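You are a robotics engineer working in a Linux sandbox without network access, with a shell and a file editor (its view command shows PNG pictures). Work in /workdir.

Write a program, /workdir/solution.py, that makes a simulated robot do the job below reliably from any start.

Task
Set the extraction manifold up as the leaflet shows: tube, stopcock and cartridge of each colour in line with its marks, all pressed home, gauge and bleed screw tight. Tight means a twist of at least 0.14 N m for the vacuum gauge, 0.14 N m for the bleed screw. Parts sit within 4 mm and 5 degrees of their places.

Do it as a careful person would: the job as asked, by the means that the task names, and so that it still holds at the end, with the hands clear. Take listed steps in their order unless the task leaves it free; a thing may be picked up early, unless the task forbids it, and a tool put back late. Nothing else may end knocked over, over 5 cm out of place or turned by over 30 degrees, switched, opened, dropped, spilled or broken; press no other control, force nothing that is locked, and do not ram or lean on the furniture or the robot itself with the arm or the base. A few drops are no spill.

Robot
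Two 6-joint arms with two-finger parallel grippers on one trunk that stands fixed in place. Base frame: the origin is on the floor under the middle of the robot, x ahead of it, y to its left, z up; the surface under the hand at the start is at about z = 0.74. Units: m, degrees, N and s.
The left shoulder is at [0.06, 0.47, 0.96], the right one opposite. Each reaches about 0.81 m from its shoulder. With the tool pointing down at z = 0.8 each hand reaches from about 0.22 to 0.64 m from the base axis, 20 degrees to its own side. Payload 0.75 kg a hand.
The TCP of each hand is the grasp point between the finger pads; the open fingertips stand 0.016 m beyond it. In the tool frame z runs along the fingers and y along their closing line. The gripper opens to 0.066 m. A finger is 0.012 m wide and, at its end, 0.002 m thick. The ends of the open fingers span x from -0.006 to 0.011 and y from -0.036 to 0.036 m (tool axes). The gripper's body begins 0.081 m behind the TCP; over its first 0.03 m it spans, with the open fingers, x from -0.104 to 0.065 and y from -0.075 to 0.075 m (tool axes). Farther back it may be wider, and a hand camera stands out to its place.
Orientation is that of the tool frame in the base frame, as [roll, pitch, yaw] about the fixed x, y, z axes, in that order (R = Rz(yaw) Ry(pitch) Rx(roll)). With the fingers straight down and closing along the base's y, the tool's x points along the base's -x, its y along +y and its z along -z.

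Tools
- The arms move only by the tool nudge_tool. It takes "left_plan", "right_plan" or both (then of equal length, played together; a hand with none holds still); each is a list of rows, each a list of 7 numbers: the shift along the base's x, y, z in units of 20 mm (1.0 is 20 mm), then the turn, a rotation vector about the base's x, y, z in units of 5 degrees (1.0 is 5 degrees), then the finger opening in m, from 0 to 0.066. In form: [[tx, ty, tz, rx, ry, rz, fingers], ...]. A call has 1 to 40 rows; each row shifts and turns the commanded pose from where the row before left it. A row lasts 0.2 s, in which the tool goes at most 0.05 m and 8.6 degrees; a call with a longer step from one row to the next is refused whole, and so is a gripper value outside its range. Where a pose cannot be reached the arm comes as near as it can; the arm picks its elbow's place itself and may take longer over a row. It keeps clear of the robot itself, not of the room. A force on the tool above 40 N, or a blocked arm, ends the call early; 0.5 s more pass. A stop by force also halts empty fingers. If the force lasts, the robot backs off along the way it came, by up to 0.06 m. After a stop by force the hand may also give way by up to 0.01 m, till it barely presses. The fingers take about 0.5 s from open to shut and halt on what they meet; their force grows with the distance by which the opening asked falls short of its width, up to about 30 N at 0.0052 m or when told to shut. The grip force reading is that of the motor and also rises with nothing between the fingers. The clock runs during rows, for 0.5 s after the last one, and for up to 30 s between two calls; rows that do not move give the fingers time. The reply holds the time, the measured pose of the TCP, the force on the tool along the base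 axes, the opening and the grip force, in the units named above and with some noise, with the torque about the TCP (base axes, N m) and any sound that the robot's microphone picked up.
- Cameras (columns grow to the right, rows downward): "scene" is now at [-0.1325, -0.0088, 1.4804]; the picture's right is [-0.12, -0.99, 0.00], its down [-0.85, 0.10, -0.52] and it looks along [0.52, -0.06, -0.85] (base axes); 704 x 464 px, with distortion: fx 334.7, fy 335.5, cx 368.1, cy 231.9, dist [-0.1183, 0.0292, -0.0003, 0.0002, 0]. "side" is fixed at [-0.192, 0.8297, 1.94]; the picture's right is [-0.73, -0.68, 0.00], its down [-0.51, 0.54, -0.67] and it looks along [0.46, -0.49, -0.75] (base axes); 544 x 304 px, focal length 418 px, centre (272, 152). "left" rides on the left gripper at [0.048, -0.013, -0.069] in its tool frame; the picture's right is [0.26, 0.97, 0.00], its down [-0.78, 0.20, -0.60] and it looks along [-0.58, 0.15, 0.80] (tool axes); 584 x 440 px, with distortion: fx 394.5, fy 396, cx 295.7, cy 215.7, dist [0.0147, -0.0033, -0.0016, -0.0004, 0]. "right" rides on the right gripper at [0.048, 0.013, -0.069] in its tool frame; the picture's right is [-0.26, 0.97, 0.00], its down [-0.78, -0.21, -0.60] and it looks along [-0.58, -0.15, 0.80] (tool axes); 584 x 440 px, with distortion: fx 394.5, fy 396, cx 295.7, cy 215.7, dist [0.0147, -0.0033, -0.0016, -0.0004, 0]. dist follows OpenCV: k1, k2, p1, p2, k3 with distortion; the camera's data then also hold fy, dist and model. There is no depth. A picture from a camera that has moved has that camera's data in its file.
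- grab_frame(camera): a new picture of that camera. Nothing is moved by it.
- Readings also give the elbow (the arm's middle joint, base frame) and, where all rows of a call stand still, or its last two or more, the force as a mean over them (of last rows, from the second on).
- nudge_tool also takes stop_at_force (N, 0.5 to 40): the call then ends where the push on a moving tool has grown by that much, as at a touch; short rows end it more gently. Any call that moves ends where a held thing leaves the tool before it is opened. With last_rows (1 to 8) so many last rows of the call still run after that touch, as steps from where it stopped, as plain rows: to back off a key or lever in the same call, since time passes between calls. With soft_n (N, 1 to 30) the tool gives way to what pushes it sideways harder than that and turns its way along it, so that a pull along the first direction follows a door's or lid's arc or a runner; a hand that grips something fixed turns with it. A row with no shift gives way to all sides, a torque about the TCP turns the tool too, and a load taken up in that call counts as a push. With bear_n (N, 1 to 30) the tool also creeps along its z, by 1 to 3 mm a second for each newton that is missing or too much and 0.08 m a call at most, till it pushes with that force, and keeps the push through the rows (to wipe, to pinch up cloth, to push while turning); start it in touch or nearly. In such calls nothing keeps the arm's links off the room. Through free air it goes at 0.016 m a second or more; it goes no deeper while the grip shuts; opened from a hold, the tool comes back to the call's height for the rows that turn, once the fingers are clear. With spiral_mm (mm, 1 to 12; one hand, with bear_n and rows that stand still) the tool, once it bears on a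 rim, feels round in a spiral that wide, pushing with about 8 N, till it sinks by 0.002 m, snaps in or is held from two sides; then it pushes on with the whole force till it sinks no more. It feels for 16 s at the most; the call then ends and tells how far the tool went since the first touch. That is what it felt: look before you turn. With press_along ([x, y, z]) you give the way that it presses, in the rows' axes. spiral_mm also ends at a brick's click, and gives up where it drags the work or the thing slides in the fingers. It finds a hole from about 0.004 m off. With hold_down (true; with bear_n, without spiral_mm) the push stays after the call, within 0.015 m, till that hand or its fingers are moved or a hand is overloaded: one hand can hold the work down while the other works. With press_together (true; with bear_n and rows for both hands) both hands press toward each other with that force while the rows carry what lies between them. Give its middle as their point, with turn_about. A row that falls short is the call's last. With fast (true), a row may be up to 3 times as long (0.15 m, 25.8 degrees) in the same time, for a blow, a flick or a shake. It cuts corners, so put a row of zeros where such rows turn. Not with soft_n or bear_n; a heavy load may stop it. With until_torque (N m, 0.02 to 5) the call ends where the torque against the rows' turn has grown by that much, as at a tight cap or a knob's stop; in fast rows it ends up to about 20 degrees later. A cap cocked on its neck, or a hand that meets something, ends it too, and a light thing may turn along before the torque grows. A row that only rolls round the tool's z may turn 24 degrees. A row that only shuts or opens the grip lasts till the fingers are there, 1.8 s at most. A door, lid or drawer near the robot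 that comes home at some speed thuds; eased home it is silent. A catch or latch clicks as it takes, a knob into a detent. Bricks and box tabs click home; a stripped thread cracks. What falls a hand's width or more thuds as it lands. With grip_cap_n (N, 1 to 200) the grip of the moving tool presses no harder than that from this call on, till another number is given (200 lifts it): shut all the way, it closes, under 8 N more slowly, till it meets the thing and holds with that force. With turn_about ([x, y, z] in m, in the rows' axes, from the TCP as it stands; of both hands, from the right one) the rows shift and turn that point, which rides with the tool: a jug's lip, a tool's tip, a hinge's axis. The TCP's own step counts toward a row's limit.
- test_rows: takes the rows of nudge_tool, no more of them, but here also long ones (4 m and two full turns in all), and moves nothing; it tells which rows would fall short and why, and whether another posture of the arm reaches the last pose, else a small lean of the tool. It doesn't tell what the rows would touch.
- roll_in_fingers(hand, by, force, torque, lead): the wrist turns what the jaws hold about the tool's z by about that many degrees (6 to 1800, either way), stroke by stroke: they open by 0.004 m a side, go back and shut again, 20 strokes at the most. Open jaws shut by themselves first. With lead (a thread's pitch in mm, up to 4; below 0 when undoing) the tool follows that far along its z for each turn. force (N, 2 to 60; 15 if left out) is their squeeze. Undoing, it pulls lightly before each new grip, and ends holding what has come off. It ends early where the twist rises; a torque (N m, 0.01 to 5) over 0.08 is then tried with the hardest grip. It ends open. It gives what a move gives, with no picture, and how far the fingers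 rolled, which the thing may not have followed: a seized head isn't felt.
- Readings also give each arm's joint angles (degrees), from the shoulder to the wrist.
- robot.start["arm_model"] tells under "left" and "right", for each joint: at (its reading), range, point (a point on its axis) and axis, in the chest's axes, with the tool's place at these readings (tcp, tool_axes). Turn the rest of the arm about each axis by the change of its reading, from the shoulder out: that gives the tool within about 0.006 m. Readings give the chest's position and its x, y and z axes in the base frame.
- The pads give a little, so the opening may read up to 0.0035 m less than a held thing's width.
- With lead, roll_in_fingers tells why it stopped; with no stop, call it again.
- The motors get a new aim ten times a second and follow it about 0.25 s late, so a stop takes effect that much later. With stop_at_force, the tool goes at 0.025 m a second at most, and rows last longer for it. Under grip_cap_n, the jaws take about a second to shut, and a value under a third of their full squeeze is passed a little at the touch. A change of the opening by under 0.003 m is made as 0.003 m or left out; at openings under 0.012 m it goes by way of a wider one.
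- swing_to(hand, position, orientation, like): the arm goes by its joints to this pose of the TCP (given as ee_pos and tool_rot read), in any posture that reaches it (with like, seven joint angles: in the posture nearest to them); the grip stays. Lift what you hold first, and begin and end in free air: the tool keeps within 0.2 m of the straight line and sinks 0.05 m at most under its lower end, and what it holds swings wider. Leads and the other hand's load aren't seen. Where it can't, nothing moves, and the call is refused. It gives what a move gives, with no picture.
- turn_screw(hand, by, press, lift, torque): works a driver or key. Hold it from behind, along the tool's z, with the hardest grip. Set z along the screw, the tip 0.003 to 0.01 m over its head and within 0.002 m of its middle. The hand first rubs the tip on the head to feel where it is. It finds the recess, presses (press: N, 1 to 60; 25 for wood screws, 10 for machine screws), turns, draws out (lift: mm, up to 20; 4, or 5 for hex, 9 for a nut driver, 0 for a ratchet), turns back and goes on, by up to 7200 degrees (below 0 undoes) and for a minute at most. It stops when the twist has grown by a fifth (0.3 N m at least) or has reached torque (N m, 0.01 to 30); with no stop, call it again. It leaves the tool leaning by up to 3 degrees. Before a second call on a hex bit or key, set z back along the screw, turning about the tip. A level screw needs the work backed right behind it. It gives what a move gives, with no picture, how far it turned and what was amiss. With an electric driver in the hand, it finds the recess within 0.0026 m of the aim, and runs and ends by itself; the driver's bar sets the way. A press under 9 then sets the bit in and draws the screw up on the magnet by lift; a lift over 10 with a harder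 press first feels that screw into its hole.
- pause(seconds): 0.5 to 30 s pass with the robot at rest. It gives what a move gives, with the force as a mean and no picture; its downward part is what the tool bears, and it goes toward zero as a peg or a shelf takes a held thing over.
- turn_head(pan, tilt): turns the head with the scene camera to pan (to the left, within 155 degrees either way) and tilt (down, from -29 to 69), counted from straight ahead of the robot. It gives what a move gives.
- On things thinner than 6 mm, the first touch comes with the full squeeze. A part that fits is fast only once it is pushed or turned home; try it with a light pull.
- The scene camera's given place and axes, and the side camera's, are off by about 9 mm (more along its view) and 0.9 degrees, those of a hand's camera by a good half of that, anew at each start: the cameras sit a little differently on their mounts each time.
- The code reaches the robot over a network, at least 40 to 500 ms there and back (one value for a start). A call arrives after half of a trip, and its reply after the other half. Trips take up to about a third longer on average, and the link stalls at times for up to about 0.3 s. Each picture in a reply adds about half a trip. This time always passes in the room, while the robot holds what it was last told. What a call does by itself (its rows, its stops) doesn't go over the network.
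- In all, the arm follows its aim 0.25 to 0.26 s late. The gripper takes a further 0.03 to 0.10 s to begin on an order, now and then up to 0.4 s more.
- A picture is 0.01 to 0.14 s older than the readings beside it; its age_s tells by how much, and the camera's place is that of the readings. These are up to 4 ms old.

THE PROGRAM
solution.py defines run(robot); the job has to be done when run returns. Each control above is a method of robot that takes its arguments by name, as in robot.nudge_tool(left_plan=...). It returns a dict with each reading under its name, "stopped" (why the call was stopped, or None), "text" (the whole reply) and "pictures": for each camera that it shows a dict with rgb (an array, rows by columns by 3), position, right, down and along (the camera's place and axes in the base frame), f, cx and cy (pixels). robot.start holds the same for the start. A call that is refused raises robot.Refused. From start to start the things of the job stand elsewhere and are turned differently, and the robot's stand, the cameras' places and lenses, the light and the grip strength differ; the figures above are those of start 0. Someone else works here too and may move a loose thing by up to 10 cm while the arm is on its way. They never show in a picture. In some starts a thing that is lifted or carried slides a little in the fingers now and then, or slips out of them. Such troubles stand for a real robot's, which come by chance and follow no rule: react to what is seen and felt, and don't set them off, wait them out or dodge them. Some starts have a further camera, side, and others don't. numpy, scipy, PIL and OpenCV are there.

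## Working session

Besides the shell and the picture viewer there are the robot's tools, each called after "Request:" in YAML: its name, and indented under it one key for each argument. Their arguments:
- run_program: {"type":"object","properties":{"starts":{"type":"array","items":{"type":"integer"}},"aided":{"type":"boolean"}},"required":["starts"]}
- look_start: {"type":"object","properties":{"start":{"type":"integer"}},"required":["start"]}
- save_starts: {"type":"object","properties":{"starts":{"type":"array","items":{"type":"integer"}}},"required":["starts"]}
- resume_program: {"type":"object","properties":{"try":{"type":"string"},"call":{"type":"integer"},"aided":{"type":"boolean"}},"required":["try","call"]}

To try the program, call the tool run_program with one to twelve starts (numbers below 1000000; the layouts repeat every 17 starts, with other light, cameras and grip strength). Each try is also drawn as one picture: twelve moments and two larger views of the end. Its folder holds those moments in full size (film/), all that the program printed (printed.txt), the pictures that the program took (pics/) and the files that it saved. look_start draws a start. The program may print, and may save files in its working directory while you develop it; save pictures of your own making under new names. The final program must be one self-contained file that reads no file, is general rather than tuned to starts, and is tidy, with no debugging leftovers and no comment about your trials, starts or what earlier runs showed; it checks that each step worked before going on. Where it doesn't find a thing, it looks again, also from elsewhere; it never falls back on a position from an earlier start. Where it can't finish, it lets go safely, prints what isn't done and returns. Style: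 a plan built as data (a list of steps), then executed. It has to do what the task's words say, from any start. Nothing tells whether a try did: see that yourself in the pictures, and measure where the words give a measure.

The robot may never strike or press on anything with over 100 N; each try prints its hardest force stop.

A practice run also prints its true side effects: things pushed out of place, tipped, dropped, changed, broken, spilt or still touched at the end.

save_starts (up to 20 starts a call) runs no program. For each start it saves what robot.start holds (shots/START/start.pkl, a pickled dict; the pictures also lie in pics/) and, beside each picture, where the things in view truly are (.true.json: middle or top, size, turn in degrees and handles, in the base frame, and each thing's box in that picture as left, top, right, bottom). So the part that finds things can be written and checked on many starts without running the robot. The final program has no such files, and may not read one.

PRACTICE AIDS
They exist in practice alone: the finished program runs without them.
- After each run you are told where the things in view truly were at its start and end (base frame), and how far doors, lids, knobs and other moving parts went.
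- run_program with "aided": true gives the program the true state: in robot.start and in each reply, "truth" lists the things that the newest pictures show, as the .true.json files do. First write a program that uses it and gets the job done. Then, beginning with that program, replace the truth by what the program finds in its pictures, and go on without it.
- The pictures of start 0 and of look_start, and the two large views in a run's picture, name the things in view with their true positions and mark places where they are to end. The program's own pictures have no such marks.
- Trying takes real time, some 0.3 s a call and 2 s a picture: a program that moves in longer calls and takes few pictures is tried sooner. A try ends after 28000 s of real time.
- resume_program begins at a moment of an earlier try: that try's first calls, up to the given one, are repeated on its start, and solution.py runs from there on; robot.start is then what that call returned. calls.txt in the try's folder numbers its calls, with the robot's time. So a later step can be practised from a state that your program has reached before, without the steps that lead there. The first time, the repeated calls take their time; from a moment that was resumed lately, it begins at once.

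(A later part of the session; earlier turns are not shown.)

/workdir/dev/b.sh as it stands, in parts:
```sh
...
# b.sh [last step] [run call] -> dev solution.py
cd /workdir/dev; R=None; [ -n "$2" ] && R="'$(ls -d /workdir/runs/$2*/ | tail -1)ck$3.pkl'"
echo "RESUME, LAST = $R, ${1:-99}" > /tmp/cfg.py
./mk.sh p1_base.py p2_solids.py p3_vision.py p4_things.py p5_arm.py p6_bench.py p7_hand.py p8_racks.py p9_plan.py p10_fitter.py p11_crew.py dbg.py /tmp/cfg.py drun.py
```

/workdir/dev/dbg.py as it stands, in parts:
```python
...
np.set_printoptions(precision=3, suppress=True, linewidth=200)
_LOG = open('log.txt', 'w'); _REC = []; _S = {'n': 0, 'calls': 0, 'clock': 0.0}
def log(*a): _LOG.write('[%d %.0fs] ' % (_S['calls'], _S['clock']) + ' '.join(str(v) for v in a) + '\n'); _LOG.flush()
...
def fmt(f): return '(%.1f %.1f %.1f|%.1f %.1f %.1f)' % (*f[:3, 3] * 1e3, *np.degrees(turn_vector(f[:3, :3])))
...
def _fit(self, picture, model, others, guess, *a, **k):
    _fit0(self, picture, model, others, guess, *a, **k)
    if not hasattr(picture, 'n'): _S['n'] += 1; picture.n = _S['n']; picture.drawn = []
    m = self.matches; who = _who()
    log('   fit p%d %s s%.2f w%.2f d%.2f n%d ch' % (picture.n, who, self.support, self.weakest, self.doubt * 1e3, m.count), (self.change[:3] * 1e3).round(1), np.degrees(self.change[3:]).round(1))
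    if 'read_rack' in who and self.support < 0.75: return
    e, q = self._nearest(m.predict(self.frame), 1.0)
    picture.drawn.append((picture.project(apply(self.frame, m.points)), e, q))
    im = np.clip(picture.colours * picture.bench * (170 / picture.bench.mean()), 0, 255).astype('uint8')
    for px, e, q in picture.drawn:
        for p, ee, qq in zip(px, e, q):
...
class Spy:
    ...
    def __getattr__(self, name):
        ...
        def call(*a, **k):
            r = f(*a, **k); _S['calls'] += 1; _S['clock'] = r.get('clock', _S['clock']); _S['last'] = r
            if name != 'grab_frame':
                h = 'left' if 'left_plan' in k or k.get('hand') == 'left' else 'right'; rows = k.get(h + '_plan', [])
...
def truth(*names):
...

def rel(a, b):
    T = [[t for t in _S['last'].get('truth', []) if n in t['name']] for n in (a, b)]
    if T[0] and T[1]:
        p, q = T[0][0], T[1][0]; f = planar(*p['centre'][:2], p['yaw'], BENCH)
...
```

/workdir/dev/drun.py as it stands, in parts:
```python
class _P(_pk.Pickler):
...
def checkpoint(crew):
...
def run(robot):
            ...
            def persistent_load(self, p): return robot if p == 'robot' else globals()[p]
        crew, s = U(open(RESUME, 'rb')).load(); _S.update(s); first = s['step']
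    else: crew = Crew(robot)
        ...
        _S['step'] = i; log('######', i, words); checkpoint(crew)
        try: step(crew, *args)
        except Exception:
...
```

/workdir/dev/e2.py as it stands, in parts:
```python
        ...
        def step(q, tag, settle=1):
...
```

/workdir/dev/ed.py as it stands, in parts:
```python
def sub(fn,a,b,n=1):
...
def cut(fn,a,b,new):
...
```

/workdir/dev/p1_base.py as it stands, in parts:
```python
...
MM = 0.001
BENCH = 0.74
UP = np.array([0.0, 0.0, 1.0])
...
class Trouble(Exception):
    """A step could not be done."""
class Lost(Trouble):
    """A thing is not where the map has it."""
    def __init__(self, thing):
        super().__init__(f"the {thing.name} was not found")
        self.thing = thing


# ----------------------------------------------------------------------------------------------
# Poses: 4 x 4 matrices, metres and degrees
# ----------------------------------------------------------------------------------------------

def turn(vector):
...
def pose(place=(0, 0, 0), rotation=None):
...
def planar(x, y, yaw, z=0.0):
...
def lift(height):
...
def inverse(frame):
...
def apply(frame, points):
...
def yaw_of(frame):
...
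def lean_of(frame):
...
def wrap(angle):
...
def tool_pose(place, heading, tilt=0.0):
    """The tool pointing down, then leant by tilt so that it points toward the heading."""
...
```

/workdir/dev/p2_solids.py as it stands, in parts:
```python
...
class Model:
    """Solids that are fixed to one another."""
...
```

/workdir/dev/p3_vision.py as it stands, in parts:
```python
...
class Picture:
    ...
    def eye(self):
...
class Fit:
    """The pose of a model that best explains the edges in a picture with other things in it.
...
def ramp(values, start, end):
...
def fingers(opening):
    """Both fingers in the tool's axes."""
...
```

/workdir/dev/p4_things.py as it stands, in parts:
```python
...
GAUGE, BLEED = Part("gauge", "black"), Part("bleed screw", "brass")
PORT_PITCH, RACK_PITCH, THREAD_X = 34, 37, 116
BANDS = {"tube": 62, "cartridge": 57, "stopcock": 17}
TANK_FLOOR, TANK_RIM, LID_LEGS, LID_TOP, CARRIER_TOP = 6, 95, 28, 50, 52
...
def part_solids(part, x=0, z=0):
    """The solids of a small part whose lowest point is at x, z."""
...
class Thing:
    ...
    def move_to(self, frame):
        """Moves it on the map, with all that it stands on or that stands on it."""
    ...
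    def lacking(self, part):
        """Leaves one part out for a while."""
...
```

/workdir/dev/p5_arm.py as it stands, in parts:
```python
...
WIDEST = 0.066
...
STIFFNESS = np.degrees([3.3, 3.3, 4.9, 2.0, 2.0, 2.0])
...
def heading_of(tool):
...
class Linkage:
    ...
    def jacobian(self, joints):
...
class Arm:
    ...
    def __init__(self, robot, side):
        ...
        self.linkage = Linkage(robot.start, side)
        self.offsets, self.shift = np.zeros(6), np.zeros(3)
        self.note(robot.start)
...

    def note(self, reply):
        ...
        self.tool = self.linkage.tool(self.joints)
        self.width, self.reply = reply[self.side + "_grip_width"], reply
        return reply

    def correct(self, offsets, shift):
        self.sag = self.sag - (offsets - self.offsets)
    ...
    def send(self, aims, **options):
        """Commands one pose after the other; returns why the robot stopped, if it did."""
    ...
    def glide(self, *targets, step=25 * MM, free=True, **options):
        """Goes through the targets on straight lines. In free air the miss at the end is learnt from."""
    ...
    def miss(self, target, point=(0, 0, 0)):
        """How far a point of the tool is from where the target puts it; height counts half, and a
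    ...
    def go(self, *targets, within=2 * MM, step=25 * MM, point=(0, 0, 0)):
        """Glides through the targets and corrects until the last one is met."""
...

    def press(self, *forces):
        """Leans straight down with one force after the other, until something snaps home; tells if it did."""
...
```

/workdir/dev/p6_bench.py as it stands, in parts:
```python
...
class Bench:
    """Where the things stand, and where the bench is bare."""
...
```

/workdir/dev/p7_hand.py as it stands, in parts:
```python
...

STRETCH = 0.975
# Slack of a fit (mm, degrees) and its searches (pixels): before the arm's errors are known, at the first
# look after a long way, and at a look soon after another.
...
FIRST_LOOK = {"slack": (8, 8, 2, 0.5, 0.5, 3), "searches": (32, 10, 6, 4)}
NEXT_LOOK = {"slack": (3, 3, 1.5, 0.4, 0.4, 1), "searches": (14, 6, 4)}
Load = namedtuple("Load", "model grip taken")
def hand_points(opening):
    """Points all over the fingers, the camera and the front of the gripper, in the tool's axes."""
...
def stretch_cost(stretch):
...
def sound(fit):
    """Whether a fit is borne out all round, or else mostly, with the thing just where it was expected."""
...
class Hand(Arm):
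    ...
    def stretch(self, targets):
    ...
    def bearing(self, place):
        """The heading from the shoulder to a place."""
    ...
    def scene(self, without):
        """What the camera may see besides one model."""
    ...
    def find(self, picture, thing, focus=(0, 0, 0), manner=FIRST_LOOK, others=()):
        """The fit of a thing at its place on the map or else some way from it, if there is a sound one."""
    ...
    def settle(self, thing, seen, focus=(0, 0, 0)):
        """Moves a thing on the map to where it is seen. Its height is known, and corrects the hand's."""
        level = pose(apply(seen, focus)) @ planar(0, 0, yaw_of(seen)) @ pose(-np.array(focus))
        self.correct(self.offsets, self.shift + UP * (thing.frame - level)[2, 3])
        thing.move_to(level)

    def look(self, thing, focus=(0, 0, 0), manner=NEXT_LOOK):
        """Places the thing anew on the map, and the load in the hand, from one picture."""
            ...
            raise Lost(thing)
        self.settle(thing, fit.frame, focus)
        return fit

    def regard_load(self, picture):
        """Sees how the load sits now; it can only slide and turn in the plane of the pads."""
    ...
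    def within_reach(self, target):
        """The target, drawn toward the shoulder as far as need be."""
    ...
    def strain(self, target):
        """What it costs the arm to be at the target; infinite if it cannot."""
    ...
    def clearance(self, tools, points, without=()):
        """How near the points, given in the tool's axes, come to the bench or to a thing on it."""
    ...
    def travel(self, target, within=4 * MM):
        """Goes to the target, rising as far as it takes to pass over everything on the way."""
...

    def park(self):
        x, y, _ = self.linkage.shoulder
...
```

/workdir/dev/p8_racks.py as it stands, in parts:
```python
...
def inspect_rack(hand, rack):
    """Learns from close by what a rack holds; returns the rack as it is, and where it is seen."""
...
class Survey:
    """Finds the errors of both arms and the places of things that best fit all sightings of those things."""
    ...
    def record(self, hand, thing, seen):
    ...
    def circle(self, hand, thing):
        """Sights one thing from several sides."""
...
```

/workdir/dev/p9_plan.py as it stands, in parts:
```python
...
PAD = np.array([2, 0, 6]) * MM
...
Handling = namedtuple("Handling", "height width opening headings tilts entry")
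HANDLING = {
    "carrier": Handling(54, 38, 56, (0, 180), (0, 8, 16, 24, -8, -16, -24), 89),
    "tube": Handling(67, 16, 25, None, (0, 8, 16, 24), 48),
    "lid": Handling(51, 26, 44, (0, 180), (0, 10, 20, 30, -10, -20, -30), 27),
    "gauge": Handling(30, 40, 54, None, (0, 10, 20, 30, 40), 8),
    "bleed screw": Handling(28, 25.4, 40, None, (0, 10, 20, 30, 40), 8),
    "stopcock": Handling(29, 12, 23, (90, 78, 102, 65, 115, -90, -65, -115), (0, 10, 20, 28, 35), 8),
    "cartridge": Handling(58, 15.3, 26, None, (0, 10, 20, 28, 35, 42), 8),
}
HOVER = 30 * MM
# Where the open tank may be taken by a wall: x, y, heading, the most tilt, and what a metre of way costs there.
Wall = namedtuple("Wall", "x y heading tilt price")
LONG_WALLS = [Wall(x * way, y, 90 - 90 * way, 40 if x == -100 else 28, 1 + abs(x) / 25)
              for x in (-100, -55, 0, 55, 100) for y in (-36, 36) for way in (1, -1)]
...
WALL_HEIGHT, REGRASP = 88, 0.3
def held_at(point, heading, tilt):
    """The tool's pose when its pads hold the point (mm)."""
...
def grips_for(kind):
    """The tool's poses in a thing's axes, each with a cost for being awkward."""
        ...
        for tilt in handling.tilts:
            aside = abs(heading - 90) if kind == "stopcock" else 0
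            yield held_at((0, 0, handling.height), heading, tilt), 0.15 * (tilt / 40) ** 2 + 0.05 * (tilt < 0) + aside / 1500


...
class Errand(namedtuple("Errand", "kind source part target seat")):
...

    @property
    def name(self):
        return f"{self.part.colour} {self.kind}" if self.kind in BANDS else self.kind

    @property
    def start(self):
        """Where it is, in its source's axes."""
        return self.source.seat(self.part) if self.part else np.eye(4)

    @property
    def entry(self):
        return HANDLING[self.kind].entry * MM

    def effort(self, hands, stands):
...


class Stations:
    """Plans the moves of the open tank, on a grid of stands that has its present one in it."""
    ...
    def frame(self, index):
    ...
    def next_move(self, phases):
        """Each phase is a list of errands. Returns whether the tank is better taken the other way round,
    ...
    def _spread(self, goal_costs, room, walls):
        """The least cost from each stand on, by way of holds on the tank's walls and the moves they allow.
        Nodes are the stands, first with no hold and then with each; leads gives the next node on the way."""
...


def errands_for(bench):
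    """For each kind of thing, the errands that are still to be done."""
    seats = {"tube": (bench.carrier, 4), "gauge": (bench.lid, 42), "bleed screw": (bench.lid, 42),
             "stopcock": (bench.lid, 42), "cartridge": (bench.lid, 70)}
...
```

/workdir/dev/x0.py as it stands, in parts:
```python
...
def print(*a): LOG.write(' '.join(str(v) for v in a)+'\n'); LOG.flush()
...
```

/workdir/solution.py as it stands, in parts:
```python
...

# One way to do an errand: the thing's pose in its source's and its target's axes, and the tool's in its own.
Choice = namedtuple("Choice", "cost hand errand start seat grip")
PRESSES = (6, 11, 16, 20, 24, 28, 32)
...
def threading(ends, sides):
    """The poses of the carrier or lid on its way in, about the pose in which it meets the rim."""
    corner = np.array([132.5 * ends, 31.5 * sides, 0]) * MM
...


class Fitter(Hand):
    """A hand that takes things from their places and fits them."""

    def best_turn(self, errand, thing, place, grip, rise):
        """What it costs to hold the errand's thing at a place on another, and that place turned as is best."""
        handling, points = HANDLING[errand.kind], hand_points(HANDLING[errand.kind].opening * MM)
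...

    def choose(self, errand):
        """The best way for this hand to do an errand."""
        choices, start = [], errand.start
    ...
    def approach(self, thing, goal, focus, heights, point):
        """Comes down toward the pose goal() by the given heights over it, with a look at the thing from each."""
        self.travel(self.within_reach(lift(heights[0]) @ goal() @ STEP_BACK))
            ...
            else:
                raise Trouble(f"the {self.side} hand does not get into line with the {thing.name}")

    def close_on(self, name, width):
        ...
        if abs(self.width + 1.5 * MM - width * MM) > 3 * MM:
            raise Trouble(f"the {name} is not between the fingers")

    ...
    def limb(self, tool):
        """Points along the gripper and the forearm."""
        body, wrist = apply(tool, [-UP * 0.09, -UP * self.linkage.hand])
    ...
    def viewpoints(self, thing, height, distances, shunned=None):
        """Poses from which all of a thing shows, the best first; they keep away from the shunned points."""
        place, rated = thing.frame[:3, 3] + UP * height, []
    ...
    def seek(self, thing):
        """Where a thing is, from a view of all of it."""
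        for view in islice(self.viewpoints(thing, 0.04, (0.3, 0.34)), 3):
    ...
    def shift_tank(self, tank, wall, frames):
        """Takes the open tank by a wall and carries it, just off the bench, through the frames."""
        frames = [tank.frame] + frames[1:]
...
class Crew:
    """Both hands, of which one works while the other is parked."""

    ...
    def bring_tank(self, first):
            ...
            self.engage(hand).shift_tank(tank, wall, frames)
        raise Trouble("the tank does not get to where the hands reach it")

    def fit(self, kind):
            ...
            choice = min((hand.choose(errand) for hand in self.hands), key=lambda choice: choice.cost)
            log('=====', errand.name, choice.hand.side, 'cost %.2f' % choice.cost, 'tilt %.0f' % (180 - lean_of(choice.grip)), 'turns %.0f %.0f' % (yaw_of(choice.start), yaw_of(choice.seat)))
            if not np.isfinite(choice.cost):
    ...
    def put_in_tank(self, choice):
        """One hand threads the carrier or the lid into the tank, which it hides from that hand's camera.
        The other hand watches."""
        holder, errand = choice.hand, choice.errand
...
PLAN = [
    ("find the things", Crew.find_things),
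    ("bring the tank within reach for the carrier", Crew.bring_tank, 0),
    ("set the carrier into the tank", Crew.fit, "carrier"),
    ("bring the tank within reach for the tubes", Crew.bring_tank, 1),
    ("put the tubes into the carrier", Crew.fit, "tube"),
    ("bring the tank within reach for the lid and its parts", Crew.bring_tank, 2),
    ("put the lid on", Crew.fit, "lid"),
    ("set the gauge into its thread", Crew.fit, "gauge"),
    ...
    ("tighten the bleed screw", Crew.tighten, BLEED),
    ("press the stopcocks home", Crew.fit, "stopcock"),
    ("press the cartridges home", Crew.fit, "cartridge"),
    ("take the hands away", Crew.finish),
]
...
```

```bash
cd /workdir/dev; cat > /tmp/e.py <<'E'
import sys; sys.path.insert(0,'/workdir/dev')
from ed import *
sub('p1_base.py','''        self.thing = thing

''','''        self.thing = thing


class Moved(Trouble):
    """A thing has turned up in another place, so that the way to it must be planned anew."""

''')
# arm
sub('p5_arm.py','''        self.width, self.reply = reply[self.side + "_grip_width"], reply
        return reply
''','''        self.width, self.reply = reply[self.side + "_grip_width"], reply
        self.snapped = self.snapped or "snap" in reply.get("text", "")
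        return reply
''')
sub('p5_arm.py','self.offsets, self.shift = np.zeros(6), np.zeros(3)','self.offsets, self.shift, self.snapped = np.zeros(6), np.zeros(3), False')
cut('p5_arm.py','    def press(',None,'''    def leaning(self, force):
        """The joints' command for pushing straight down with a force, from the standing command."""
        return self.linkage.joints(self.aim) - force * self.linkage.jacobian(self.joints)[2] / STIFFNESS

    def press(self, *forces):
        """Leans down with one force after the other, until something snaps home, and eases off again."""
        ramps = [[self.linkage.tool(self.leaning(share)) for share in np.interp(range(1, 6), (0, 3), ends)]
                 for ends in zip((0, *forces), forces)]
        for aims in ramps:
            if self.snapped or self.send(aims):
                break
        self.glide(self.tool, free=False)

    def roll(self, angles, force=0.0, **options):
        """Rolls the wrist clockwise through the angles; returns whether it was stopped, and the twist it feels."""
        joints = self.leaning(force)
        stopped = self.send([self.linkage.tool(joints + np.eye(6)[5] * np.radians(a)) for a in angles], **options)
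        return stopped, -np.dot(self.reply[self.side + "_torque"], self.tool[:3, 2])
''')
# hand
sub('p7_hand.py','''        """Moves a thing on the map to where it is seen. Its height is known, and corrects the hand's."""
''','''        """Moves a thing on the map to where it is seen, and tells how far that is. Its height is known,
        and corrects the hand's."""
''')
sub('p7_hand.py','''        thing.move_to(level)
''','''        distance = np.linalg.norm((apply(level, focus) - apply(thing.frame, focus))[:2])
        distance += 0.1 * abs(np.radians(wrap(yaw_of(level) - yaw_of(thing.frame))))
        thing.move_to(level)
        return distance
''')
sub('p7_hand.py','''        self.settle(thing, fit.frame, focus)
        return fit
''','''        if self.settle(thing, fit.frame, focus) > MOVED:
            raise Moved(f"the {thing.name} has moved")
''')
sub('p7_hand.py','STRETCH = 0.975\n','STRETCH, MOVED = 0.975, 15 * MM\n')
# plan
sub('p9_plan.py','"gauge": Handling(30, 40, 54, None, (0, 10, 20, 30, 40), 8)','"gauge": Handling(30, 40, 54, None, (0, 10, 20, 30, 40), 1.5)')
sub('p9_plan.py','Handling(28, 25.4, 40, None, (0, 10, 20, 30, 40), 8)','Handling(26, 25.4, 40, None, (0, 10, 20, 30, 40), 1.5)')
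sub('p9_plan.py','"gauge": (bench.lid, 42), "bleed screw": (bench.lid, 42)','"gauge": (bench.lid, THREAD_START), "bleed screw": (bench.lid, THREAD_START)')
sub('p4_things.py','PORT_PITCH, RACK_PITCH, THREAD_X = 34, 37, 116','PORT_PITCH, RACK_PITCH = 34, 37\nTHREAD_X, THREAD_START, THREAD_END = 116, 48.5, 42.3')
sub('p9_plan.py','''            aside = abs(heading - 90) if kind == "stopcock" else 0
            yield held_at((0, 0, handling.height), heading, tilt), 0.15 * (tilt / 40) ** 2 + 0.05 * (tilt < 0) + aside / 1500
''','''            grip, awkward = held_at((0, 0, handling.height), heading, tilt), 0.15 * (tilt / 40) ** 2 + 0.05 * (tilt < 0)
            if kind == "stopcock":
                awkward += abs(wrap(heading - 90)) / 1000
                if heading > 0:
                    grip = pose(apply(planar(0, 0, heading), (OFF_HANDLE, 0, 0))) @ grip
            yield grip, awkward
''')
sub('p9_plan.py','HOVER = 30 * MM\n',"HOVER = 30 * MM\n# How much further than usual the pads go past a stopcock's axis, to keep off its handle.\nOFF_HANDLE = 2.5 * MM\n")
E
python /tmp/e.py
cat > p10_fitter.py <<'E'
# ----------------------------------------------------------------------------------------------
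# Fetching and fitting
# ----------------------------------------------------------------------------------------------

# One way to do an errand: the thing's pose in its source's and its target's axes, and the tool's in its own.
Choice = namedtuple("Choice", "cost hand errand start seat grip")
LIGHT_PRESSES, FIRM_PRESSES = (6, 11), (11, 16, 20, 24, 28, 32)
# The twist (N m, beyond the wrist's friction) that ends a stroke, that is aimed at, and that will do.
SNUG, TIGHT, TIGHT_ENOUGH = 0.15, 0.24, 0.17
# The camera looks forward past the fingertips, so it sees more of what is below from a little way back.
STEP_BACK = pose((20 * MM, 0, -5 * MM))


class Fitter(Hand):
    """A hand that takes things from their places and fits them."""

    choice = None

    def best_turn(self, errand, thing, place, grip, rise):
        """What it costs to hold the errand's thing at a place on another, and that place turned as is best."""
        handling, points = HANDLING[errand.kind], hand_points(HANDLING[errand.kind].opening * MM)
        best = (np.inf, place)
        for angle in (0,) if handling.headings else range(0, 360, 15):
            turned = place @ planar(0, 0, angle)
            tool = thing.frame @ turned @ grip
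            cost = max(self.strain(tool), self.strain(lift(rise) @ tool))
            if cost < best[0] and errand.part:
                cost += 0.6 * ramp(self.clearance([tool, lift(0.02) @ tool], points), 6 * MM, -2 * MM) ** 2
            best = min(best, (cost, turned), key=lambda option: option[0])
        return best

    def best_seat(self, errand, grip):
        return self.best_turn(errand, errand.target, errand.seat, grip, errand.entry + HOVER / 2)

    def choose(self, errand):
        """The best way for this hand to do an errand."""
        choices, start = [], errand.start
        with errand.source.lacking(errand.part):
            for grip, awkward in grips_for(errand.kind):
                fetch, turned = self.best_turn(errand, errand.source, start, grip, 0.04)
                fit, seat = self.best_seat(errand, grip)
                choices.append(Choice(awkward + fetch + fit, self, errand, turned, seat, grip))
        return min(choices, key=lambda choice: choice.cost)

    def approach(self, thing, goal, focus, heights, point):
        """Comes down toward the pose goal() by the given heights over it, with a look at the thing from each."""
        self.travel(self.within_reach(lift(heights[0]) @ goal() @ STEP_BACK))
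        self.look(thing, focus, FIRST_LOOK)
        for height, within in zip(heights[1:], (4 * MM, 1.3 * MM)):
            for attempt in range(5):
                self.go(lift(height) @ goal(), within=within, step=10 * MM, point=point)
                self.look(thing, focus)
                if self.miss(lift(height) @ goal(), point) < within * (1 + 0.3 * attempt):
                    break
            else:
                raise Trouble(f"the {self.side} hand does not get into line with the {thing.name}")

    def holds(self, width):
        return abs(self.width + 1.5 * MM - width * MM) < 3 * MM

    def close_on(self, name, width):
        opening = self.opening
        self.grip(0)
        if not self.holds(width):
            self.grip(opening)
            raise Trouble(f"the {name} is not between the fingers")

    def rise(self, height=0.05):
        self.go(self.within_reach(lift(height) @ self.tool), step=10 * MM, within=12 * MM)

    def lower(self, target):
        """Goes gently down to a pose that something may keep it from."""
        self.glide(target, step=5 * MM, free=False)

    def let_go(self, opening, height=0.05):
        self.grip(opening)
        self.load = self.choice = None
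        self.rise(height)

    def fetch(self, choice):
        errand, source, handling = choice.errand, choice.errand.source, HANDLING[choice.errand.kind]
        focus = apply(choice.start @ choice.grip, PAD)
        self.opening = handling.opening * MM
        self.approach(source, lambda: source.frame @ choice.start @ choice.grip, focus, (0.065, 0.035, 0), PAD)
        grip = inverse(self.tool) @ source.frame @ choice.start
        self.close_on(errand.name, handling.width)
        if errand.part:
            model = Model(part_solids(errand.part))
            del source.holds[errand.part]
        else:
            model, source.frame = source.model, None
        self.load, self.choice = Load(model, grip, grip), choice
        self.rise()
        self.regard_load(self.picture())

    def load_over(self, frame):
        """How high the load is over the given pose."""
        self.regard_load(self.picture())
        log('load', fmt(inverse(frame) @ self.tool @ self.load.grip), 'slid', fmt(self.choice.grip @ self.load.grip))  #D
        return (self.tool @ self.load.grip - frame)[2, 3]

    def insert(self, target, seat, entry, push_fit=False):
        """Lowers the part in the hand into its hole, presses it home if it is a push fit, and leaves it there."""
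        errand = self.choice.errand

        def goal():
            return target.frame @ seat @ inverse(self.load.grip)

        heights = entry + np.array([HOVER, 15 * MM, 4 * MM])
        self.approach(target, goal, seat[:3, 3] + UP * entry, heights, self.load.grip[:3, 3])
        log('over', fmt(inverse(target.frame @ seat) @ self.tool @ self.load.grip)); rel(target.name, errand.name)  #D
        self.snapped = False
        if entry > 20 * MM:
            self.lower(lift(entry - 12 * MM) @ goal())
            if self.load_over(target.frame @ seat) > entry - 4 * MM:
                raise Trouble(f"the {errand.name} did not find its hole")
        self.lower(lift(-1.5 * MM) @ goal())
        if push_fit:
            self.press(*LIGHT_PRESSES)
        if errand.kind == 'tube' and errand.part.colour == 'green': self.press(*FIRM_PRESSES); log('TUBESNAP', self.snapped)  #D
        if not self.snapped and self.load_over(target.frame @ seat) > 4.5 * MM:
            raise Trouble(f"the {errand.name} did not go into its hole")
        if push_fit and not self.snapped:
            self.press(*FIRM_PRESSES)
            if not self.snapped:
                raise Trouble(f"the {errand.name} did not snap home")
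        target.holds[errand.part] = tuple(seat[[0, 2], 3] / MM)
        self.let_go(HANDLING[errand.kind].opening * MM, 0.025)
        self.check_part(target, errand.part)
        rel(target.name, errand.name)  #D
        self.rise(0.025)

    def check_part(self, thing, part):
        """How a part stands to its seat."""
        picture, seat = self.picture(), thing.seat(part)
        fit = Fit(picture, thing.model, self.scene(thing.model), thing.frame, pivot=seat[:3, 3], **NEXT_LOOK)
        if sound(fit):
            self.settle(thing, fit.frame, seat[:3, 3])
            picture.frame = self.tool @ self.mount
        with thing.lacking(part):
            fit = Fit(picture, Model(part_solids(part)), self.scene(None), thing.frame @ seat, (1, 1, 4, 2, 2, 8),
                      searches=(24, 10, 6, 4))
        log('CHECK', part.kind, fmt(inverse(thing.frame @ seat) @ fit.frame), 's%.2f' % fit.support)  #D
        if fit.support < 0.3:
            raise Trouble(f"the {part.kind} is not in its place")
        return inverse(thing.frame @ seat) @ fit.frame

    def tighten(self, lid, part):
        """Turns a screw that stands in its thread, stroke by stroke, until it is tight."""
        handling, x = HANDLING[part.kind], lid.holds[part][0]
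        heading = self.bearing(apply(lid.frame, (x * MM, 0, 0))) + 80 - yaw_of(lid.frame)
        grip = tool_pose(UP * (handling.height + 5) * MM, heading)

        def goal():
            return lid.frame @ lid.seat(part) @ grip

        self.opening, frictions = handling.opening * MM, []
        self.approach(lid, goal, apply(lid.seat(part), UP * 0.03), (0.06, 0.03, 0), PAD)
        for _ in range(24):
            self.close_on(part.kind, handling.width)
            stopped, twist = self.roll(range(4, 161, 4), force=2, until_torque=SNUG)
            friction = np.median(frictions or [0.06])
            log('STROKE %.2f' % twist, 'z%.1f' % lid.holds[part][1], bool(stopped))  #D
            if stopped or twist > friction + SNUG:
                tight = self.nip(friction) > TIGHT_ENOUGH
            else:
                tight, frictions = False, frictions + [twist]
            self.grip(handling.opening * MM)
            self.go(goal(), within=1.5 * MM)
            lid.holds[part] = (x, lid.holds[part][1] + 0.7 * self.check_part(lid, part)[2, 3] / MM)
            if tight and lid.holds[part][1] < THREAD_END + 2.5:
                lid.holds[part] = (x, THREAD_END)
                return self.rise()
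            if self.miss(goal()) > 1.5 * MM:
                self.go(goal(), within=1.5 * MM)
        raise Trouble(f"the {part.kind} does not come tight")

    def nip(self, friction):
        """Turns on in small steps; returns the twist that the screw has taken."""
        twists = []
        while len(twists) < 3 or len(twists) < 9 and np.mean(twists[-3:]) < TIGHT:
            twists.append(self.roll([3] * 3)[1] - friction)
        log('NIP', np.round(twists, 2), 'friction %.2f' % friction)  #D
        return np.mean(twists[-3:])

    def limb(self, tool):
        """Points along the gripper and the forearm."""
        body, wrist = apply(tool, [-UP * 0.09, -UP * self.linkage.hand])
        return np.vstack([np.linspace(body, wrist, 4), np.linspace(wrist, self.linkage.shoulder + UP * 0.25, 8)])

    def viewpoints(self, thing, height, distances, shunned=None):
        """Poses from which all of a thing shows, the best first; they keep away from the shunned points."""
        place, rated = thing.frame[:3, 3] + UP * height, []
        for swing, tilt, distance in product(range(-60, 61, 20), (30, 20, 10), distances):
            heading = self.bearing(place) + swing
            view = self.view(place, heading, tilt, distance)
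            cost = self.strain(view) + abs(swing) / 250 - tilt / 100 + distance
            cost += 0.4 * np.cos(np.radians(heading - yaw_of(thing.frame))) ** 2
            if shunned is not None and cdist(self.limb(view), shunned).min() < 0.25:
                continue
            if np.isfinite(cost):
                rated.append((cost, heading, view))
        while rated:
            _, heading, view = min(rated, key=lambda rating: rating[0])
            rated = [rating for rating in rated if abs(rating[1] - heading) > 1]
            yield view

    def seek(self, thing):
        """Where a thing is, from a view of all of it."""
        if not self.load:
            self.opening = WIDEST
        for view in islice(self.viewpoints(thing, 0.04, (0.3, 0.34)), 3):
            self.travel(view, within=10 * MM)
            fit = self.find(self.picture(), thing)
            if fit:
                return fit.frame
        raise Lost(thing)

    def inspect(self, thing):
        self.settle(thing, self.seek(thing))

    def watch(self, holder, tank):
        """From where it is, sees how the other hand's load stands to the tank, and places the tank on the
        map by that. Tells whether it saw both."""
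        picture, (model, grip, _) = self.picture(), holder.load
        grasp, rim = fingers(holder.width), UP * TANK_RIM * MM
        load = Fit(picture, model, self.scene(None) + [(grasp, holder.tool)], holder.tool @ grip,
                   (5, 5, 5, 1.5, 1.5, 2), inverse(grip)[:3, 3], (20, 8, 4))
        others = [(model, load.frame), (grasp, load.frame @ inverse(grip))]
        fit = sound(load) and self.find(picture, tank, rim, FIRST_LOOK, others)
        if fit: log('link', (load.change[:3] * 1e3).round(1), 'rel', fmt(inverse(fit.frame) @ load.frame)); rel('tank', holder.choice.errand.kind)  #D
        if fit and holder.settle(tank, holder.tool @ grip @ inverse(load.frame) @ fit.frame, rim) > MOVED:
            raise Moved("the tank has moved")
        return bool(fit)

    def shift_tank(self, tank, wall, frames):
        """Takes the open tank by a wall and carries it, just off the bench, through the frames."""
        frames = [tank.frame] + frames[1:]
        grips = [held_at((wall.x, wall.y, WALL_HEIGHT), wall.heading, tilt) for tilt in np.linspace(0, wall.tilt, 5)]
        grip = min(grips, key=lambda grip: 0.1 * (1 + grip[2, 2]) / 0.25 + max(
            stretch_cost(self.stretch(lift(0.02) @ frame @ grip)) for frame in frames))
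        self.opening = 26 * MM
        self.travel(self.within_reach(lift(0.06) @ tank.frame @ grip @ STEP_BACK))
        marker = tank.stack[-1]
        fit = Fit(self.picture(), marker.model, self.scene(marker.model), marker.frame, **FIRST_LOOK)
        if fit.support < 0.5 or self.settle(marker, fit.frame) > MOVED:
            raise Lost(marker)
        self.go(lift(0.025) @ tank.frame @ grip, step=10 * MM, within=3 * MM)
        self.go(tank.frame @ grip, step=10 * MM)
        self.close_on("tank's wall", 6.5)
        self.glide(*[lift(0.02) @ frame @ grip for frame in frames], step=10 * MM, free=False)
        self.lower(frames[-1] @ grip)
        self.glide(self.tool, free=False)
        tank.move_to(self.tool @ inverse(grip))
        self.let_go(22 * MM)
        self.inspect(tank.stack[-1])
        log('goal', fmt(frames[-1]), 'tank', fmt(tank.frame)); truth('tank')  #D
E
cat > p11_crew.py <<'E'
# ----------------------------------------------------------------------------------------------
# The job
# ----------------------------------------------------------------------------------------------

PHASES = (("carrier",), ("tube",), ("lid", "gauge", "bleed screw", "stopcock", "cartridge"))
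# How the carrier and the lid are threaded into the tank, one corner first and then along its walls: how far
# that corner keeps from the end and from the side and how high it is over the rim (mm), then roll and pitch.
THREADING = ((8, 5, 12, 12, 3.5), (8, 5, -8, 12, 3.5), (-6, 5, -8, 12, 3.5), (-5, 5, -8, 12, 0),
             (-4, -2, -8, 12, 0), (-3, -1, -10, 0, 0), (0, 0, -18, 0, 0))
CARRIER_DROP = 20 * MM


def threading(ends, sides):
    """The poses of the carrier or lid on its way in, about the pose in which it meets the rim."""
    corner = np.array([132.5 * ends, 31.5 * sides, 0]) * MM
    return [pose(corner + np.array([-ends * x, -sides * y, z]) * MM,
                 turn(np.radians([-sides * roll, ends * pitch, 0]))) @ pose(-corner) for x, y, z, roll, pitch in THREADING]


class Crew:
    """Both hands, of which one works while the other is parked."""

    def __init__(self, robot):
        self.robot, self.bench = robot, Bench(robot)
        self.hands = [Fitter(robot, side, self.bench) for side in ("left", "right")]

    def other(self, hand):
        return self.hands[1 - self.hands.index(hand)]

    def engage(self, hand):
        self.other(hand).park()
        return hand

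    def nearest(self, thing):
        return min(self.hands, key=lambda hand: hand.distance(thing))

    def park(self):
        for hand in self.hands:
            hand.park()

    def find_things(self):
        bench = self.bench
        self.park()
        self.robot.turn_head(pan=0, tilt=45)
        bench.survey()
        survey = Survey(self.hands)
        sides = {thing: self.nearest(thing) for thing in (*bench.racks, bench.lid, bench.carrier)}
        for hand in map(self.engage, self.hands):
            own = [thing for thing, nearest in sides.items() if nearest is hand]
            for index, thing in enumerate(own):
                if thing in bench.racks:
                    own[index], seen = inspect_rack(hand, thing)
                    survey.record(hand, own[index], seen)
                else:
                    survey.record(hand, thing, hand.seek(thing))
            survey.circle(hand, min([t for t in own if t in bench.racks] or [bench.tank], key=hand.distance))
            survey.record(hand, bench.tank, hand.seek(bench.tank))
        for t in bench.things: log(t.name, fmt(t.frame))  #D

    def bring_tank(self, kind):
        """Moves the tank to where the hands reach it for a kind of errand, and for as many as can be after it."""
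        tank, first = self.bench.tank, [kind in phase for phase in PHASES].index(True)
        for _ in range(8):
            errands = errands_for(self.bench)
            phases = [[errand for kind in phase for errand in errands[kind]] for phase in PHASES[first:]]
            turned, move = Stations(self.bench, self.hands).next_move(phases)
            if turned:
                tank.frame = tank.frame @ planar(0, 0, 180)
            if not move:
                return
            hand, wall, frames = move
            log('MOVE', hand.side, tuple(wall), fmt(frames[0]), fmt(frames[-1]))  #D
            self.engage(hand).shift_tank(tank, wall, frames)
        raise Trouble("the tank does not get to where the hands reach it")

    def choose(self, errands):
        """The next of the errands, which is the one for the farthest seat, and the best way to do it."""
        shoulder = self.nearest(errands[0].source).linkage.shoulder
        errand = max(errands, key=lambda e: np.linalg.norm((e.target.frame @ e.seat)[:3, 3] - shoulder))
        return min((hand.choose(errand) for hand in self.hands), key=lambda choice: choice.cost)

    def fit(self, kind):
        """Fetches and fits all things of a kind."""
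        while True:
            checkpoint(self)  #D
            holder = next((hand for hand in self.hands if hand.load), None)
            if not holder:
                errands = errands_for(self.bench)[kind]
                if not errands:
                    return
                choice = self.choose(errands)
                if not np.isfinite(choice.cost):
                    self.bring_tank(kind)
                    choice = self.choose(errands)
                log('=====', choice.errand.name, choice.hand.side, 'cost %.2f' % choice.cost, 'tilt %.0f' % (180 - lean_of(choice.grip)), 'head %.0f' % heading_of(choice.grip), 'turns %.0f %.0f' % (yaw_of(choice.start), yaw_of(choice.seat)))  #D
                if not np.isfinite(choice.cost):
                    raise Trouble(f"no hand reaches both the {choice.errand.name} and its seat")
                holder = self.engage(choice.hand)
                holder.fetch(choice)
            self.deliver(holder)

    def deliver(self, holder):
        errand = holder.choice.errand
        cost, seat = holder.best_seat(errand, holder.choice.grip)
        if not np.isfinite(cost):
            raise Trouble(f"the seat of the {errand.name} is out of reach")
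        if errand.part:
            holder.insert(errand.target, seat, errand.entry, errand.kind in ("stopcock", "cartridge"))
        else:
            self.put_in_tank(holder, self.other(holder))

    def put_in_tank(self, holder, watcher):
        """One hand threads the carrier or the lid into the tank, which it hides from that hand's camera.
        The other hand watches."""
        errand = holder.choice.errand
        thing, tank = errand.source, errand.target

        def at(change):
            return tank.frame @ lift(errand.entry) @ errand.seat @ change @ inverse(holder.load.grip)

        def watch():
            holder.regard_load(holder.picture())
            while watcher.parked or not watcher.watch(holder, tank):
                view = next(views, None)
                if view is None:
                    raise Lost(tank)
                watcher.travel(view, within=10 * MM)

        way = min((threading(*corner) for corner in product((1, -1), repeat=2)), key=lambda way: holder.stretch(at(way[0])))
        views = watcher.viewpoints(tank, 0.09, (0.36, 0.4, 0.45), np.vstack([holder.limb(at(step)) for step in way]))
        watcher.opening = WIDEST
        self.engage(holder).travel(holder.within_reach(at(lift(0.04))))
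        watch()
        holder.go(at(lift(0.015) @ way[0]), step=15 * MM, within=4 * MM)
        watch()
        holder.go(at(way[0]), step=8 * MM, within=2 * MM)
        holder.glide(*map(at, way[1:]), step=4 * MM, free=False)
        watch()
        drop = CARRIER_DROP if thing is self.bench.carrier else 0
        holder.lower(at(lift(drop - errand.entry)))
        if holder.load_over(tank.frame @ errand.seat) > drop + 8 * MM or lean_of(holder.tool @ holder.load.grip) > 4:
            raise Trouble(f"the {thing.name} does not go into the tank")
        if not drop:
            holder.snapped = False
            holder.press(*LIGHT_PRESSES)
            holder.press(*FIRM_PRESSES); log('LIDSNAP', holder.snapped)  #D
        thing.frame, thing.stack = tank.frame @ errand.seat, tank.stack
        tank.stack.append(thing)
        holder.let_go(holder.width + 6 * MM)
        holder.look(thing, manner=FIRST_LOOK)
        rel('tank', thing.name)  #D

    def screw_in(self, part):
        lid = self.bench.lid
        self.fit(part.kind)
        place = tool_pose(apply(lid.frame @ lid.seat(part), UP * 0.03), 0)
        self.engage(min(self.hands, key=lambda hand: hand.stretch(place))).tighten(lid, part)

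    def recover(self, trouble):
        """Gets the hands clear after some trouble, and finds again what was lost."""
        for hand in self.hands:
            if not hand.parked:
                hand.rise()
        if isinstance(trouble, Lost):
            thing = trouble.thing.stack[-1]
            free = [hand for hand in self.hands if not hand.load or hand.choice.errand.part]
            self.engage(min(free, key=lambda hand: hand.distance(thing))).inspect(thing)


PLAN = [
    ("find the things", Crew.find_things),
    ("bring the tank within reach for the carrier", Crew.bring_tank, "carrier"),
    ("set the carrier into the tank", Crew.fit, "carrier"),
    ("bring the tank within reach for the tubes", Crew.bring_tank, "tube"),
    ("put the tubes into the carrier", Crew.fit, "tube"),
    ("bring the tank within reach for the lid and its parts", Crew.bring_tank, "lid"),
    ("put the lid on", Crew.fit, "lid"),
    ("screw the gauge in", Crew.screw_in, GAUGE),
    ("screw the bleed screw in", Crew.screw_in, BLEED),
    ("press the stopcocks home", Crew.fit, "stopcock"),
    ("press the cartridges home", Crew.fit, "cartridge"),
    ("take the hands away", Crew.park),
]
E
cat > /tmp/e.py <<'E'
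import sys; sys.path.insert(0,'/workdir/dev')
from ed import *
cut('p7_hand.py','    def park(',None,'''    @property
    def parking(self):
        x, y, _ = self.linkage.shoulder
        return tool_pose((x + 0.24, y, BENCH + 0.29), 0)

    @property
    def parked(self):
        return self.miss(self.parking) < 30 * MM

    def park(self):
        if not self.parked:
            self.travel(self.parking, within=25 * MM)
''')
cut('drun.py','        try: step(',None,'''        trouble = None
        for attempt in range(6):
            try:
                if trouble: crew.recover(trouble)
                step(crew, *args); break
            except Trouble as t:
                trouble = t; log('TROUBLE', type(t).__name__, t, '@', _tb()); truth('tank')
                if 'STOP' in str(t) or any(h.load and not h.holds(HANDLING[h.choice.errand.kind].width) for h in crew.hands): print('dropped in', words); _dump(); return
            except Exception:
                log('CRASH', repr(_sys.exc_info()[1]), _tb()); print('crashed in', words); _dump(); return
        else: print('failed in', words, trouble); _dump(); return
    _dump(); log('DONE')
def _tb():
    import traceback; return '<'.join('%s:%d' % (f.name, f.lineno) for f in traceback.extract_tb(_sys.exc_info()[2])[:0:-1])
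def _dump(): _P(open('fits.pkl', 'wb')).dump(_REC)
''')
sub('dbg.py',"    if 'read_rack' in who and","    if 'read_rack' not in who: _REC.append(dict(n=picture.n, k=_S['grabs'] - 1, call=_S['calls'], who=who, frame=picture.frame.copy(), bench=picture.bench, model=model, others=others, guess=guess, a=a, kw=k, result=self.frame, truth=_S.get('last', {}).get('truth')))\n    if 'read_rack' in who and")
sub('dbg.py',"'clock': 0.0}","'clock': 0.0, 'grabs': 0}")
sub('dbg.py',"            if name != 'grab_frame':","            _S['grabs'] += name == 'grab_frame'\n            if name != 'grab_frame':")
sub('drun.py',"_S.update(s);","_S.update(s, grabs=0);")
sub('dbg.py',"def rel(a, b):\n","def rel(a, b):\n    b = b.replace(' tube', ' collection')\n")
E
python /tmp/e.py; ./b.sh; cat > s.sh <<'E'
#!/bin/bash
# s.sh run-prefix : short summary of every start of a run
for d in /workdir/runs/$1*/; do echo "== $(basename $d)"; grep -E "${2:-TROUBLE|CRASH|DONE|SNAP|NIP|stopped|thud|crack|MOVE}" $d/log.txt | grep -v 'torque grew' | sed -E 's/ +/ /g; s/\[ /[/g; s/ [0-9]+s\]/]/; s/\|-?0.0 -?0.0//g; s/ 740.0//g' | cut -c1-${W:-200}; done
E
chmod +x s.sh
```

```text
(no output)
```

Request:
run_program:
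  starts: [0,2,4]
  aided: true

```text
start 0: the program ran to its end; ended at 630 s after 316 calls; force stops 1, the hardest at 40 N; side effects: none; picture: runs/030_start0/film.png
truly, at the start (base frame, m): manifold tank middle [0.427, -0.066, 0.787], turned -105.0 degrees; tube carrier middle [0.434, 0.249, 0.782], turned -80.0 degrees; manifold lid middle [0.406, -0.397, 0.765], turned -91.0 degrees; red collection tube middle [0.573, 0.169, 0.781], turned -76.0 degrees; yellow collection tube middle [0.547, 0.277, 0.781], turned -76.0 degrees; green collection tube middle [0.582, 0.133, 0.781], turned -76.0 degrees; blue collection tube middle [0.556, 0.241, 0.781], turned -76.0 degrees; purple collection tube middle [0.565, 0.205, 0.781], turned -76.0 degrees; red stopcock middle [0.56, -0.278, 0.766], turned -90.0 degrees; red cartridge middle [0.666, 0.257, 0.781], turned -86.0 degrees; yellow stopcock middle [0.561, -0.315, 0.766], turned -90.0 degrees; yellow cartridge middle [0.673, 0.146, 0.781], turned -86.0 degrees; green stopcock middle [0.56, -0.204, 0.766], turned -90.0 degrees; green cartridge middle [0.668, 0.22, 0.781], turned -86.0 degrees; blue stopcock middle [0.561, -0.352, 0.766], turned -90.0 degrees; blue cartridge middle [0.664, 0.293, 0.781], turned -86.0 degrees
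truly, at the end (base frame, m): manifold tank middle [0.389, -0.017, 0.787], turned -85.0 degrees; tube carrier middle [0.388, -0.018, 0.788], turned -85.0 degrees; manifold lid middle [0.39, -0.021, 0.832], turned -85.0 degrees; red collection tube middle [0.382, 0.049, 0.788], turned -55.0 degrees; yellow collection tube middle [0.385, 0.016, 0.787], turned -151.0 degrees; green collection tube middle [0.388, -0.018, 0.787], turned -111.0 degrees; blue collection tube middle [0.391, -0.052, 0.787], turned -114.0 degrees; purple collection tube middle [0.394, -0.086, 0.788], turned -112.0 degrees; red stopcock middle [0.56, -0.278, 0.766], turned -90.0 degrees; red cartridge middle [0.666, 0.257, 0.781], turned -86.0 degrees; yellow stopcock middle [0.561, -0.315, 0.766], turned -90.0 degrees; yellow cartridge middle [0.673, 0.146, 0.781], turned -86.0 degrees; green stopcock middle [0.56, -0.204, 0.766], turned -90.0 degrees; green cartridge middle [0.668, 0.22, 0.781], turned -86.0 degrees; blue stopcock middle [0.561, -0.352, 0.766], turned -90.0 degrees; blue cartridge middle [0.664, 0.293, 0.781], turned -86.0 degrees
failed in screw the gauge in the lid was not found

start 2: the program ran to its end; ended at 1479 s after 632 calls; force stops 1, the hardest at 47 N; side effects: wj cartridge purple is still touched; picture: runs/030_start2/film.png
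truly, at the start (base frame, m): manifold tank middle [0.387, -0.079, 0.787], turned -160.0 degrees; tube carrier middle [0.265, 0.291, 0.782], turned -86.0 degrees; manifold lid middle [0.296, -0.337, 0.765], turned -88.0 degrees; red collection tube middle [0.42, 0.253, 0.781], turned -63.0 degrees; yellow collection tube middle [0.37, 0.352, 0.781], turned -63.0 degrees; green collection tube middle [0.436, 0.22, 0.781], turned -63.0 degrees; blue collection tube middle [0.386, 0.319, 0.781], turned -63.0 degrees; purple collection tube middle [0.403, 0.286, 0.781], turned -63.0 degrees; red stopcock middle [0.41, -0.357, 0.766], turned -96.0 degrees; red cartridge middle [0.515, 0.328, 0.781], turned -87.0 degrees; yellow stopcock middle [0.405, -0.394, 0.766], turned -96.0 degrees; yellow cartridge middle [0.521, 0.217, 0.781], turned -87.0 degrees; green stopcock middle [0.418, -0.284, 0.766], turned -96.0 degrees; green cartridge middle [0.517, 0.291, 0.781], turned -87.0 degrees; blue stopcock middle [0.401, -0.431, 0.766], turned -96.0 degrees; blue cartridge middle [0.513, 0.365, 0.781], turned -87.0 degrees
truly, at the end (base frame, m): manifold tank middle [0.31, -0.028, 0.787], turned -91.0 degrees; tube carrier middle [0.311, -0.029, 0.788], turned -91.0 degrees; manifold lid middle [0.269, 0.3, 0.783], turned 109.0 degrees; red collection tube middle [0.313, 0.039, 0.788], turned -106.0 degrees; yellow collection tube middle [0.312, 0.005, 0.787], turned -136.0 degrees; green collection tube middle [0.312, -0.029, 0.787], turned -119.0 degrees; blue collection tube middle [0.311, -0.063, 0.787], turned -107.0 degrees; purple collection tube middle [0.311, -0.097, 0.787], turned -92.0 degrees; red cartridge middle [0.514, 0.328, 0.781], turned -88.0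 degrees; yellow cartridge middle [0.519, 0.217, 0.781], turned -88.0 degrees; green stopcock middle [0.294, 0.301, 0.758], turned 111.0 degrees; green cartridge middle [0.516, 0.291, 0.781], turned -88.0 degrees; blue cartridge middle [0.513, 0.365, 0.781], turned -88.0 degrees; purple stopcock middle [0.272, 0.365, 0.755], turned 110.0 degrees; purple cartridge middle [0.315, 0.481, 1.024], turned -44.0 degrees; vacuum gauge middle [0.333, 0.192, 0.766], turned 41.0 degrees
failed in press the cartridges home the lid was not found

start 4: the program ran to its end; ended at 197 s after 74 calls; force stops 0; side effects: none; picture: runs/030_start4/film.png
truly, at the start (base frame, m): manifold tank middle [0.464, -0.133, 0.787], turned -93.0 degrees; tube carrier middle [0.326, 0.245, 0.782], turned -97.0 degrees; manifold lid middle [0.302, -0.445, 0.765], turned -96.0 degrees; red collection tube middle [0.435, 0.142, 0.781], turned -85.0 degrees; yellow collection tube middle [0.424, 0.253, 0.781], turned -85.0 degrees; green collection tube middle [0.438, 0.105, 0.781], turned -85.0 degrees; blue collection tube middle [0.428, 0.216, 0.781], turned -85.0 degrees; purple collection tube middle [0.431, 0.179, 0.781], turned -85.0 degrees; red stopcock middle [0.434, -0.413, 0.766], turned -95.0 degrees; red cartridge middle [0.532, 0.189, 0.781], turned -105.0 degrees; yellow stopcock middle [0.431, -0.45, 0.766], turned -95.0 degrees; yellow cartridge middle [0.503, 0.082, 0.781], turned -105.0 degrees; green stopcock middle [0.44, -0.339, 0.766], turned -95.0 degrees; green cartridge middle [0.523, 0.154, 0.781], turned -105.0 degrees; blue stopcock middle [0.428, -0.486, 0.766], turned -95.0 degrees; blue cartridge middle [0.542, 0.225, 0.781], turned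 -105.0 degrees
truly, at the end (base frame, m): manifold tank middle [0.39, -0.133, 0.787], turned -95.0 degrees; tube carrier middle [0.326, 0.245, 0.782], turned -97.0 degrees; manifold lid middle [0.302, -0.445, 0.765], turned -96.0 degrees; red collection tube middle [0.435, 0.142, 0.781], turned -85.0 degrees; yellow collection tube middle [0.424, 0.253, 0.781], turned -85.0 degrees; green collection tube middle [0.438, 0.105, 0.781], turned -85.0 degrees; blue collection tube middle [0.428, 0.216, 0.781], turned -85.0 degrees; purple collection tube middle [0.431, 0.179, 0.781], turned -85.0 degrees; red stopcock middle [0.434, -0.413, 0.766], turned -95.0 degrees; red cartridge middle [0.532, 0.189, 0.781], turned -105.0 degrees; yellow stopcock middle [0.431, -0.45, 0.766], turned -95.0 degrees; yellow cartridge middle [0.503, 0.082, 0.781], turned -105.0 degrees; green stopcock middle [0.44, -0.339, 0.766], turned -95.0 degrees; green cartridge middle [0.523, 0.154, 0.781], turned -105.0 degrees; blue stopcock middle [0.428, -0.486, 0.766], turned -95.0 degrees; blue cartridge middle [0.542, 0.225, 0.781], turned -105.0 degrees
failed in bring the tank within reach for the carrier the tank was not found
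```

```bash
cd /workdir/dev; ./s.sh 030
```

```text
== 030_start0
[37] MOVE right (0, 36, 180, 28, 1.0) (427.3 -69.6 -105.8) (387.3 -9.6 -85.8)
[146] nudge l 5 press<insert<deliver<fit F [3.3 -2.8 3.6] w14.4 z815.9 stopped in row 5 (left hand): the force on the tool passed its limit at 40 N (the readings are from after the stop); the commande
[147] TUBESNAP False
[238] LIDSNAP False
[261] nudge r 1 grip<let_go<insert<deliver F [1.5 2.7 3.5] w54.2 z893.5 heard: thud
[263] TROUBLE Trouble the gauge is not in its place @ check_part:1632<insert:1616<deliver:1854<fit:1846<screw_in:1901
[271] TROUBLE Lost the lid was not found @ look:1092<approach:1539<tighten:1645<screw_in:1903
[283] TROUBLE Lost the lid was not found @ look:1092<approach:1539<tighten:1645<screw_in:1903
[294] TROUBLE Lost the lid was not found @ look:1092<approach:1539<tighten:1645<screw_in:1903
[309] TROUBLE Lost the lid was not found @ look:1092<approach:1539<tighten:1645<screw_in:1903
[316] TROUBLE Lost the lid was not found @ look:1092<approach:1535<tighten:1645<screw_in:1903
== 030_start2
[37] MOVE right (0, 36, 180, 28, 1.0) (388.5 -85.2 -160.9) (308.5 -25.2 -90.9)
[155] nudge l 5 press<insert<deliver<fit F [-1.2 2.2 -0.8] w14.2 z820.7 stopped in row 4 (left hand): the force on the tool passed its limit at 47 N (the readings are from after the stop); the command
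[156] TUBESNAP False
[244] LIDSNAP False
[322] NIP [0.22 0.25 0.37] friction 0.06
[435] NIP [0.21 0.2 0.37] friction 0.04
[577] TROUBLE Lost the lid was not found @ look:1092<approach:1535<insert:1597<deliver:1854<fit:1846
[592] TROUBLE Trouble the purple cartridge did not go into its hole @ insert:1609<deliver:1854<fit:1846
[611] TROUBLE Trouble the purple cartridge did not go into its hole @ insert:1609<deliver:1854<fit:1846
[616] TROUBLE Lost the lid was not found @ look:1092<approach:1535<insert:1597<deliver:1854<fit:1846
[619] nudge l 32 go<travel<park<engage F [-6.4 0.6 -3.7] w13.9 z1038.4 heard: thud
[625] TROUBLE Lost the lid was not found @ seek:1704<inspect:1707<recover:1913
[632] TROUBLE Lost the lid was not found @ seek:1704<inspect:1707<recover:1913
== 030_start4
[37] MOVE right (0, 36, 180, 28, 1.0) (466.7 -133.1 -93.2) (306.7 -53.1 -93.2)
[39] TROUBLE Lost the tank was not found @ shift_tank:1734<bring_tank:1819
[46] TROUBLE Lost the tank was not found @ seek:1704<inspect:1707<recover:1913
[53] TROUBLE Lost the tank was not found @ seek:1704<inspect:1707<recover:1913
[60] TROUBLE Lost the tank was not found @ seek:1704<inspect:1707<recover:1913
[67] TROUBLE Lost the tank was not found @ seek:1704<inspect:1707<recover:1913
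[74] TROUBLE Lost the tank was not found @ seek:1704<inspect:1707<recover:1913
```

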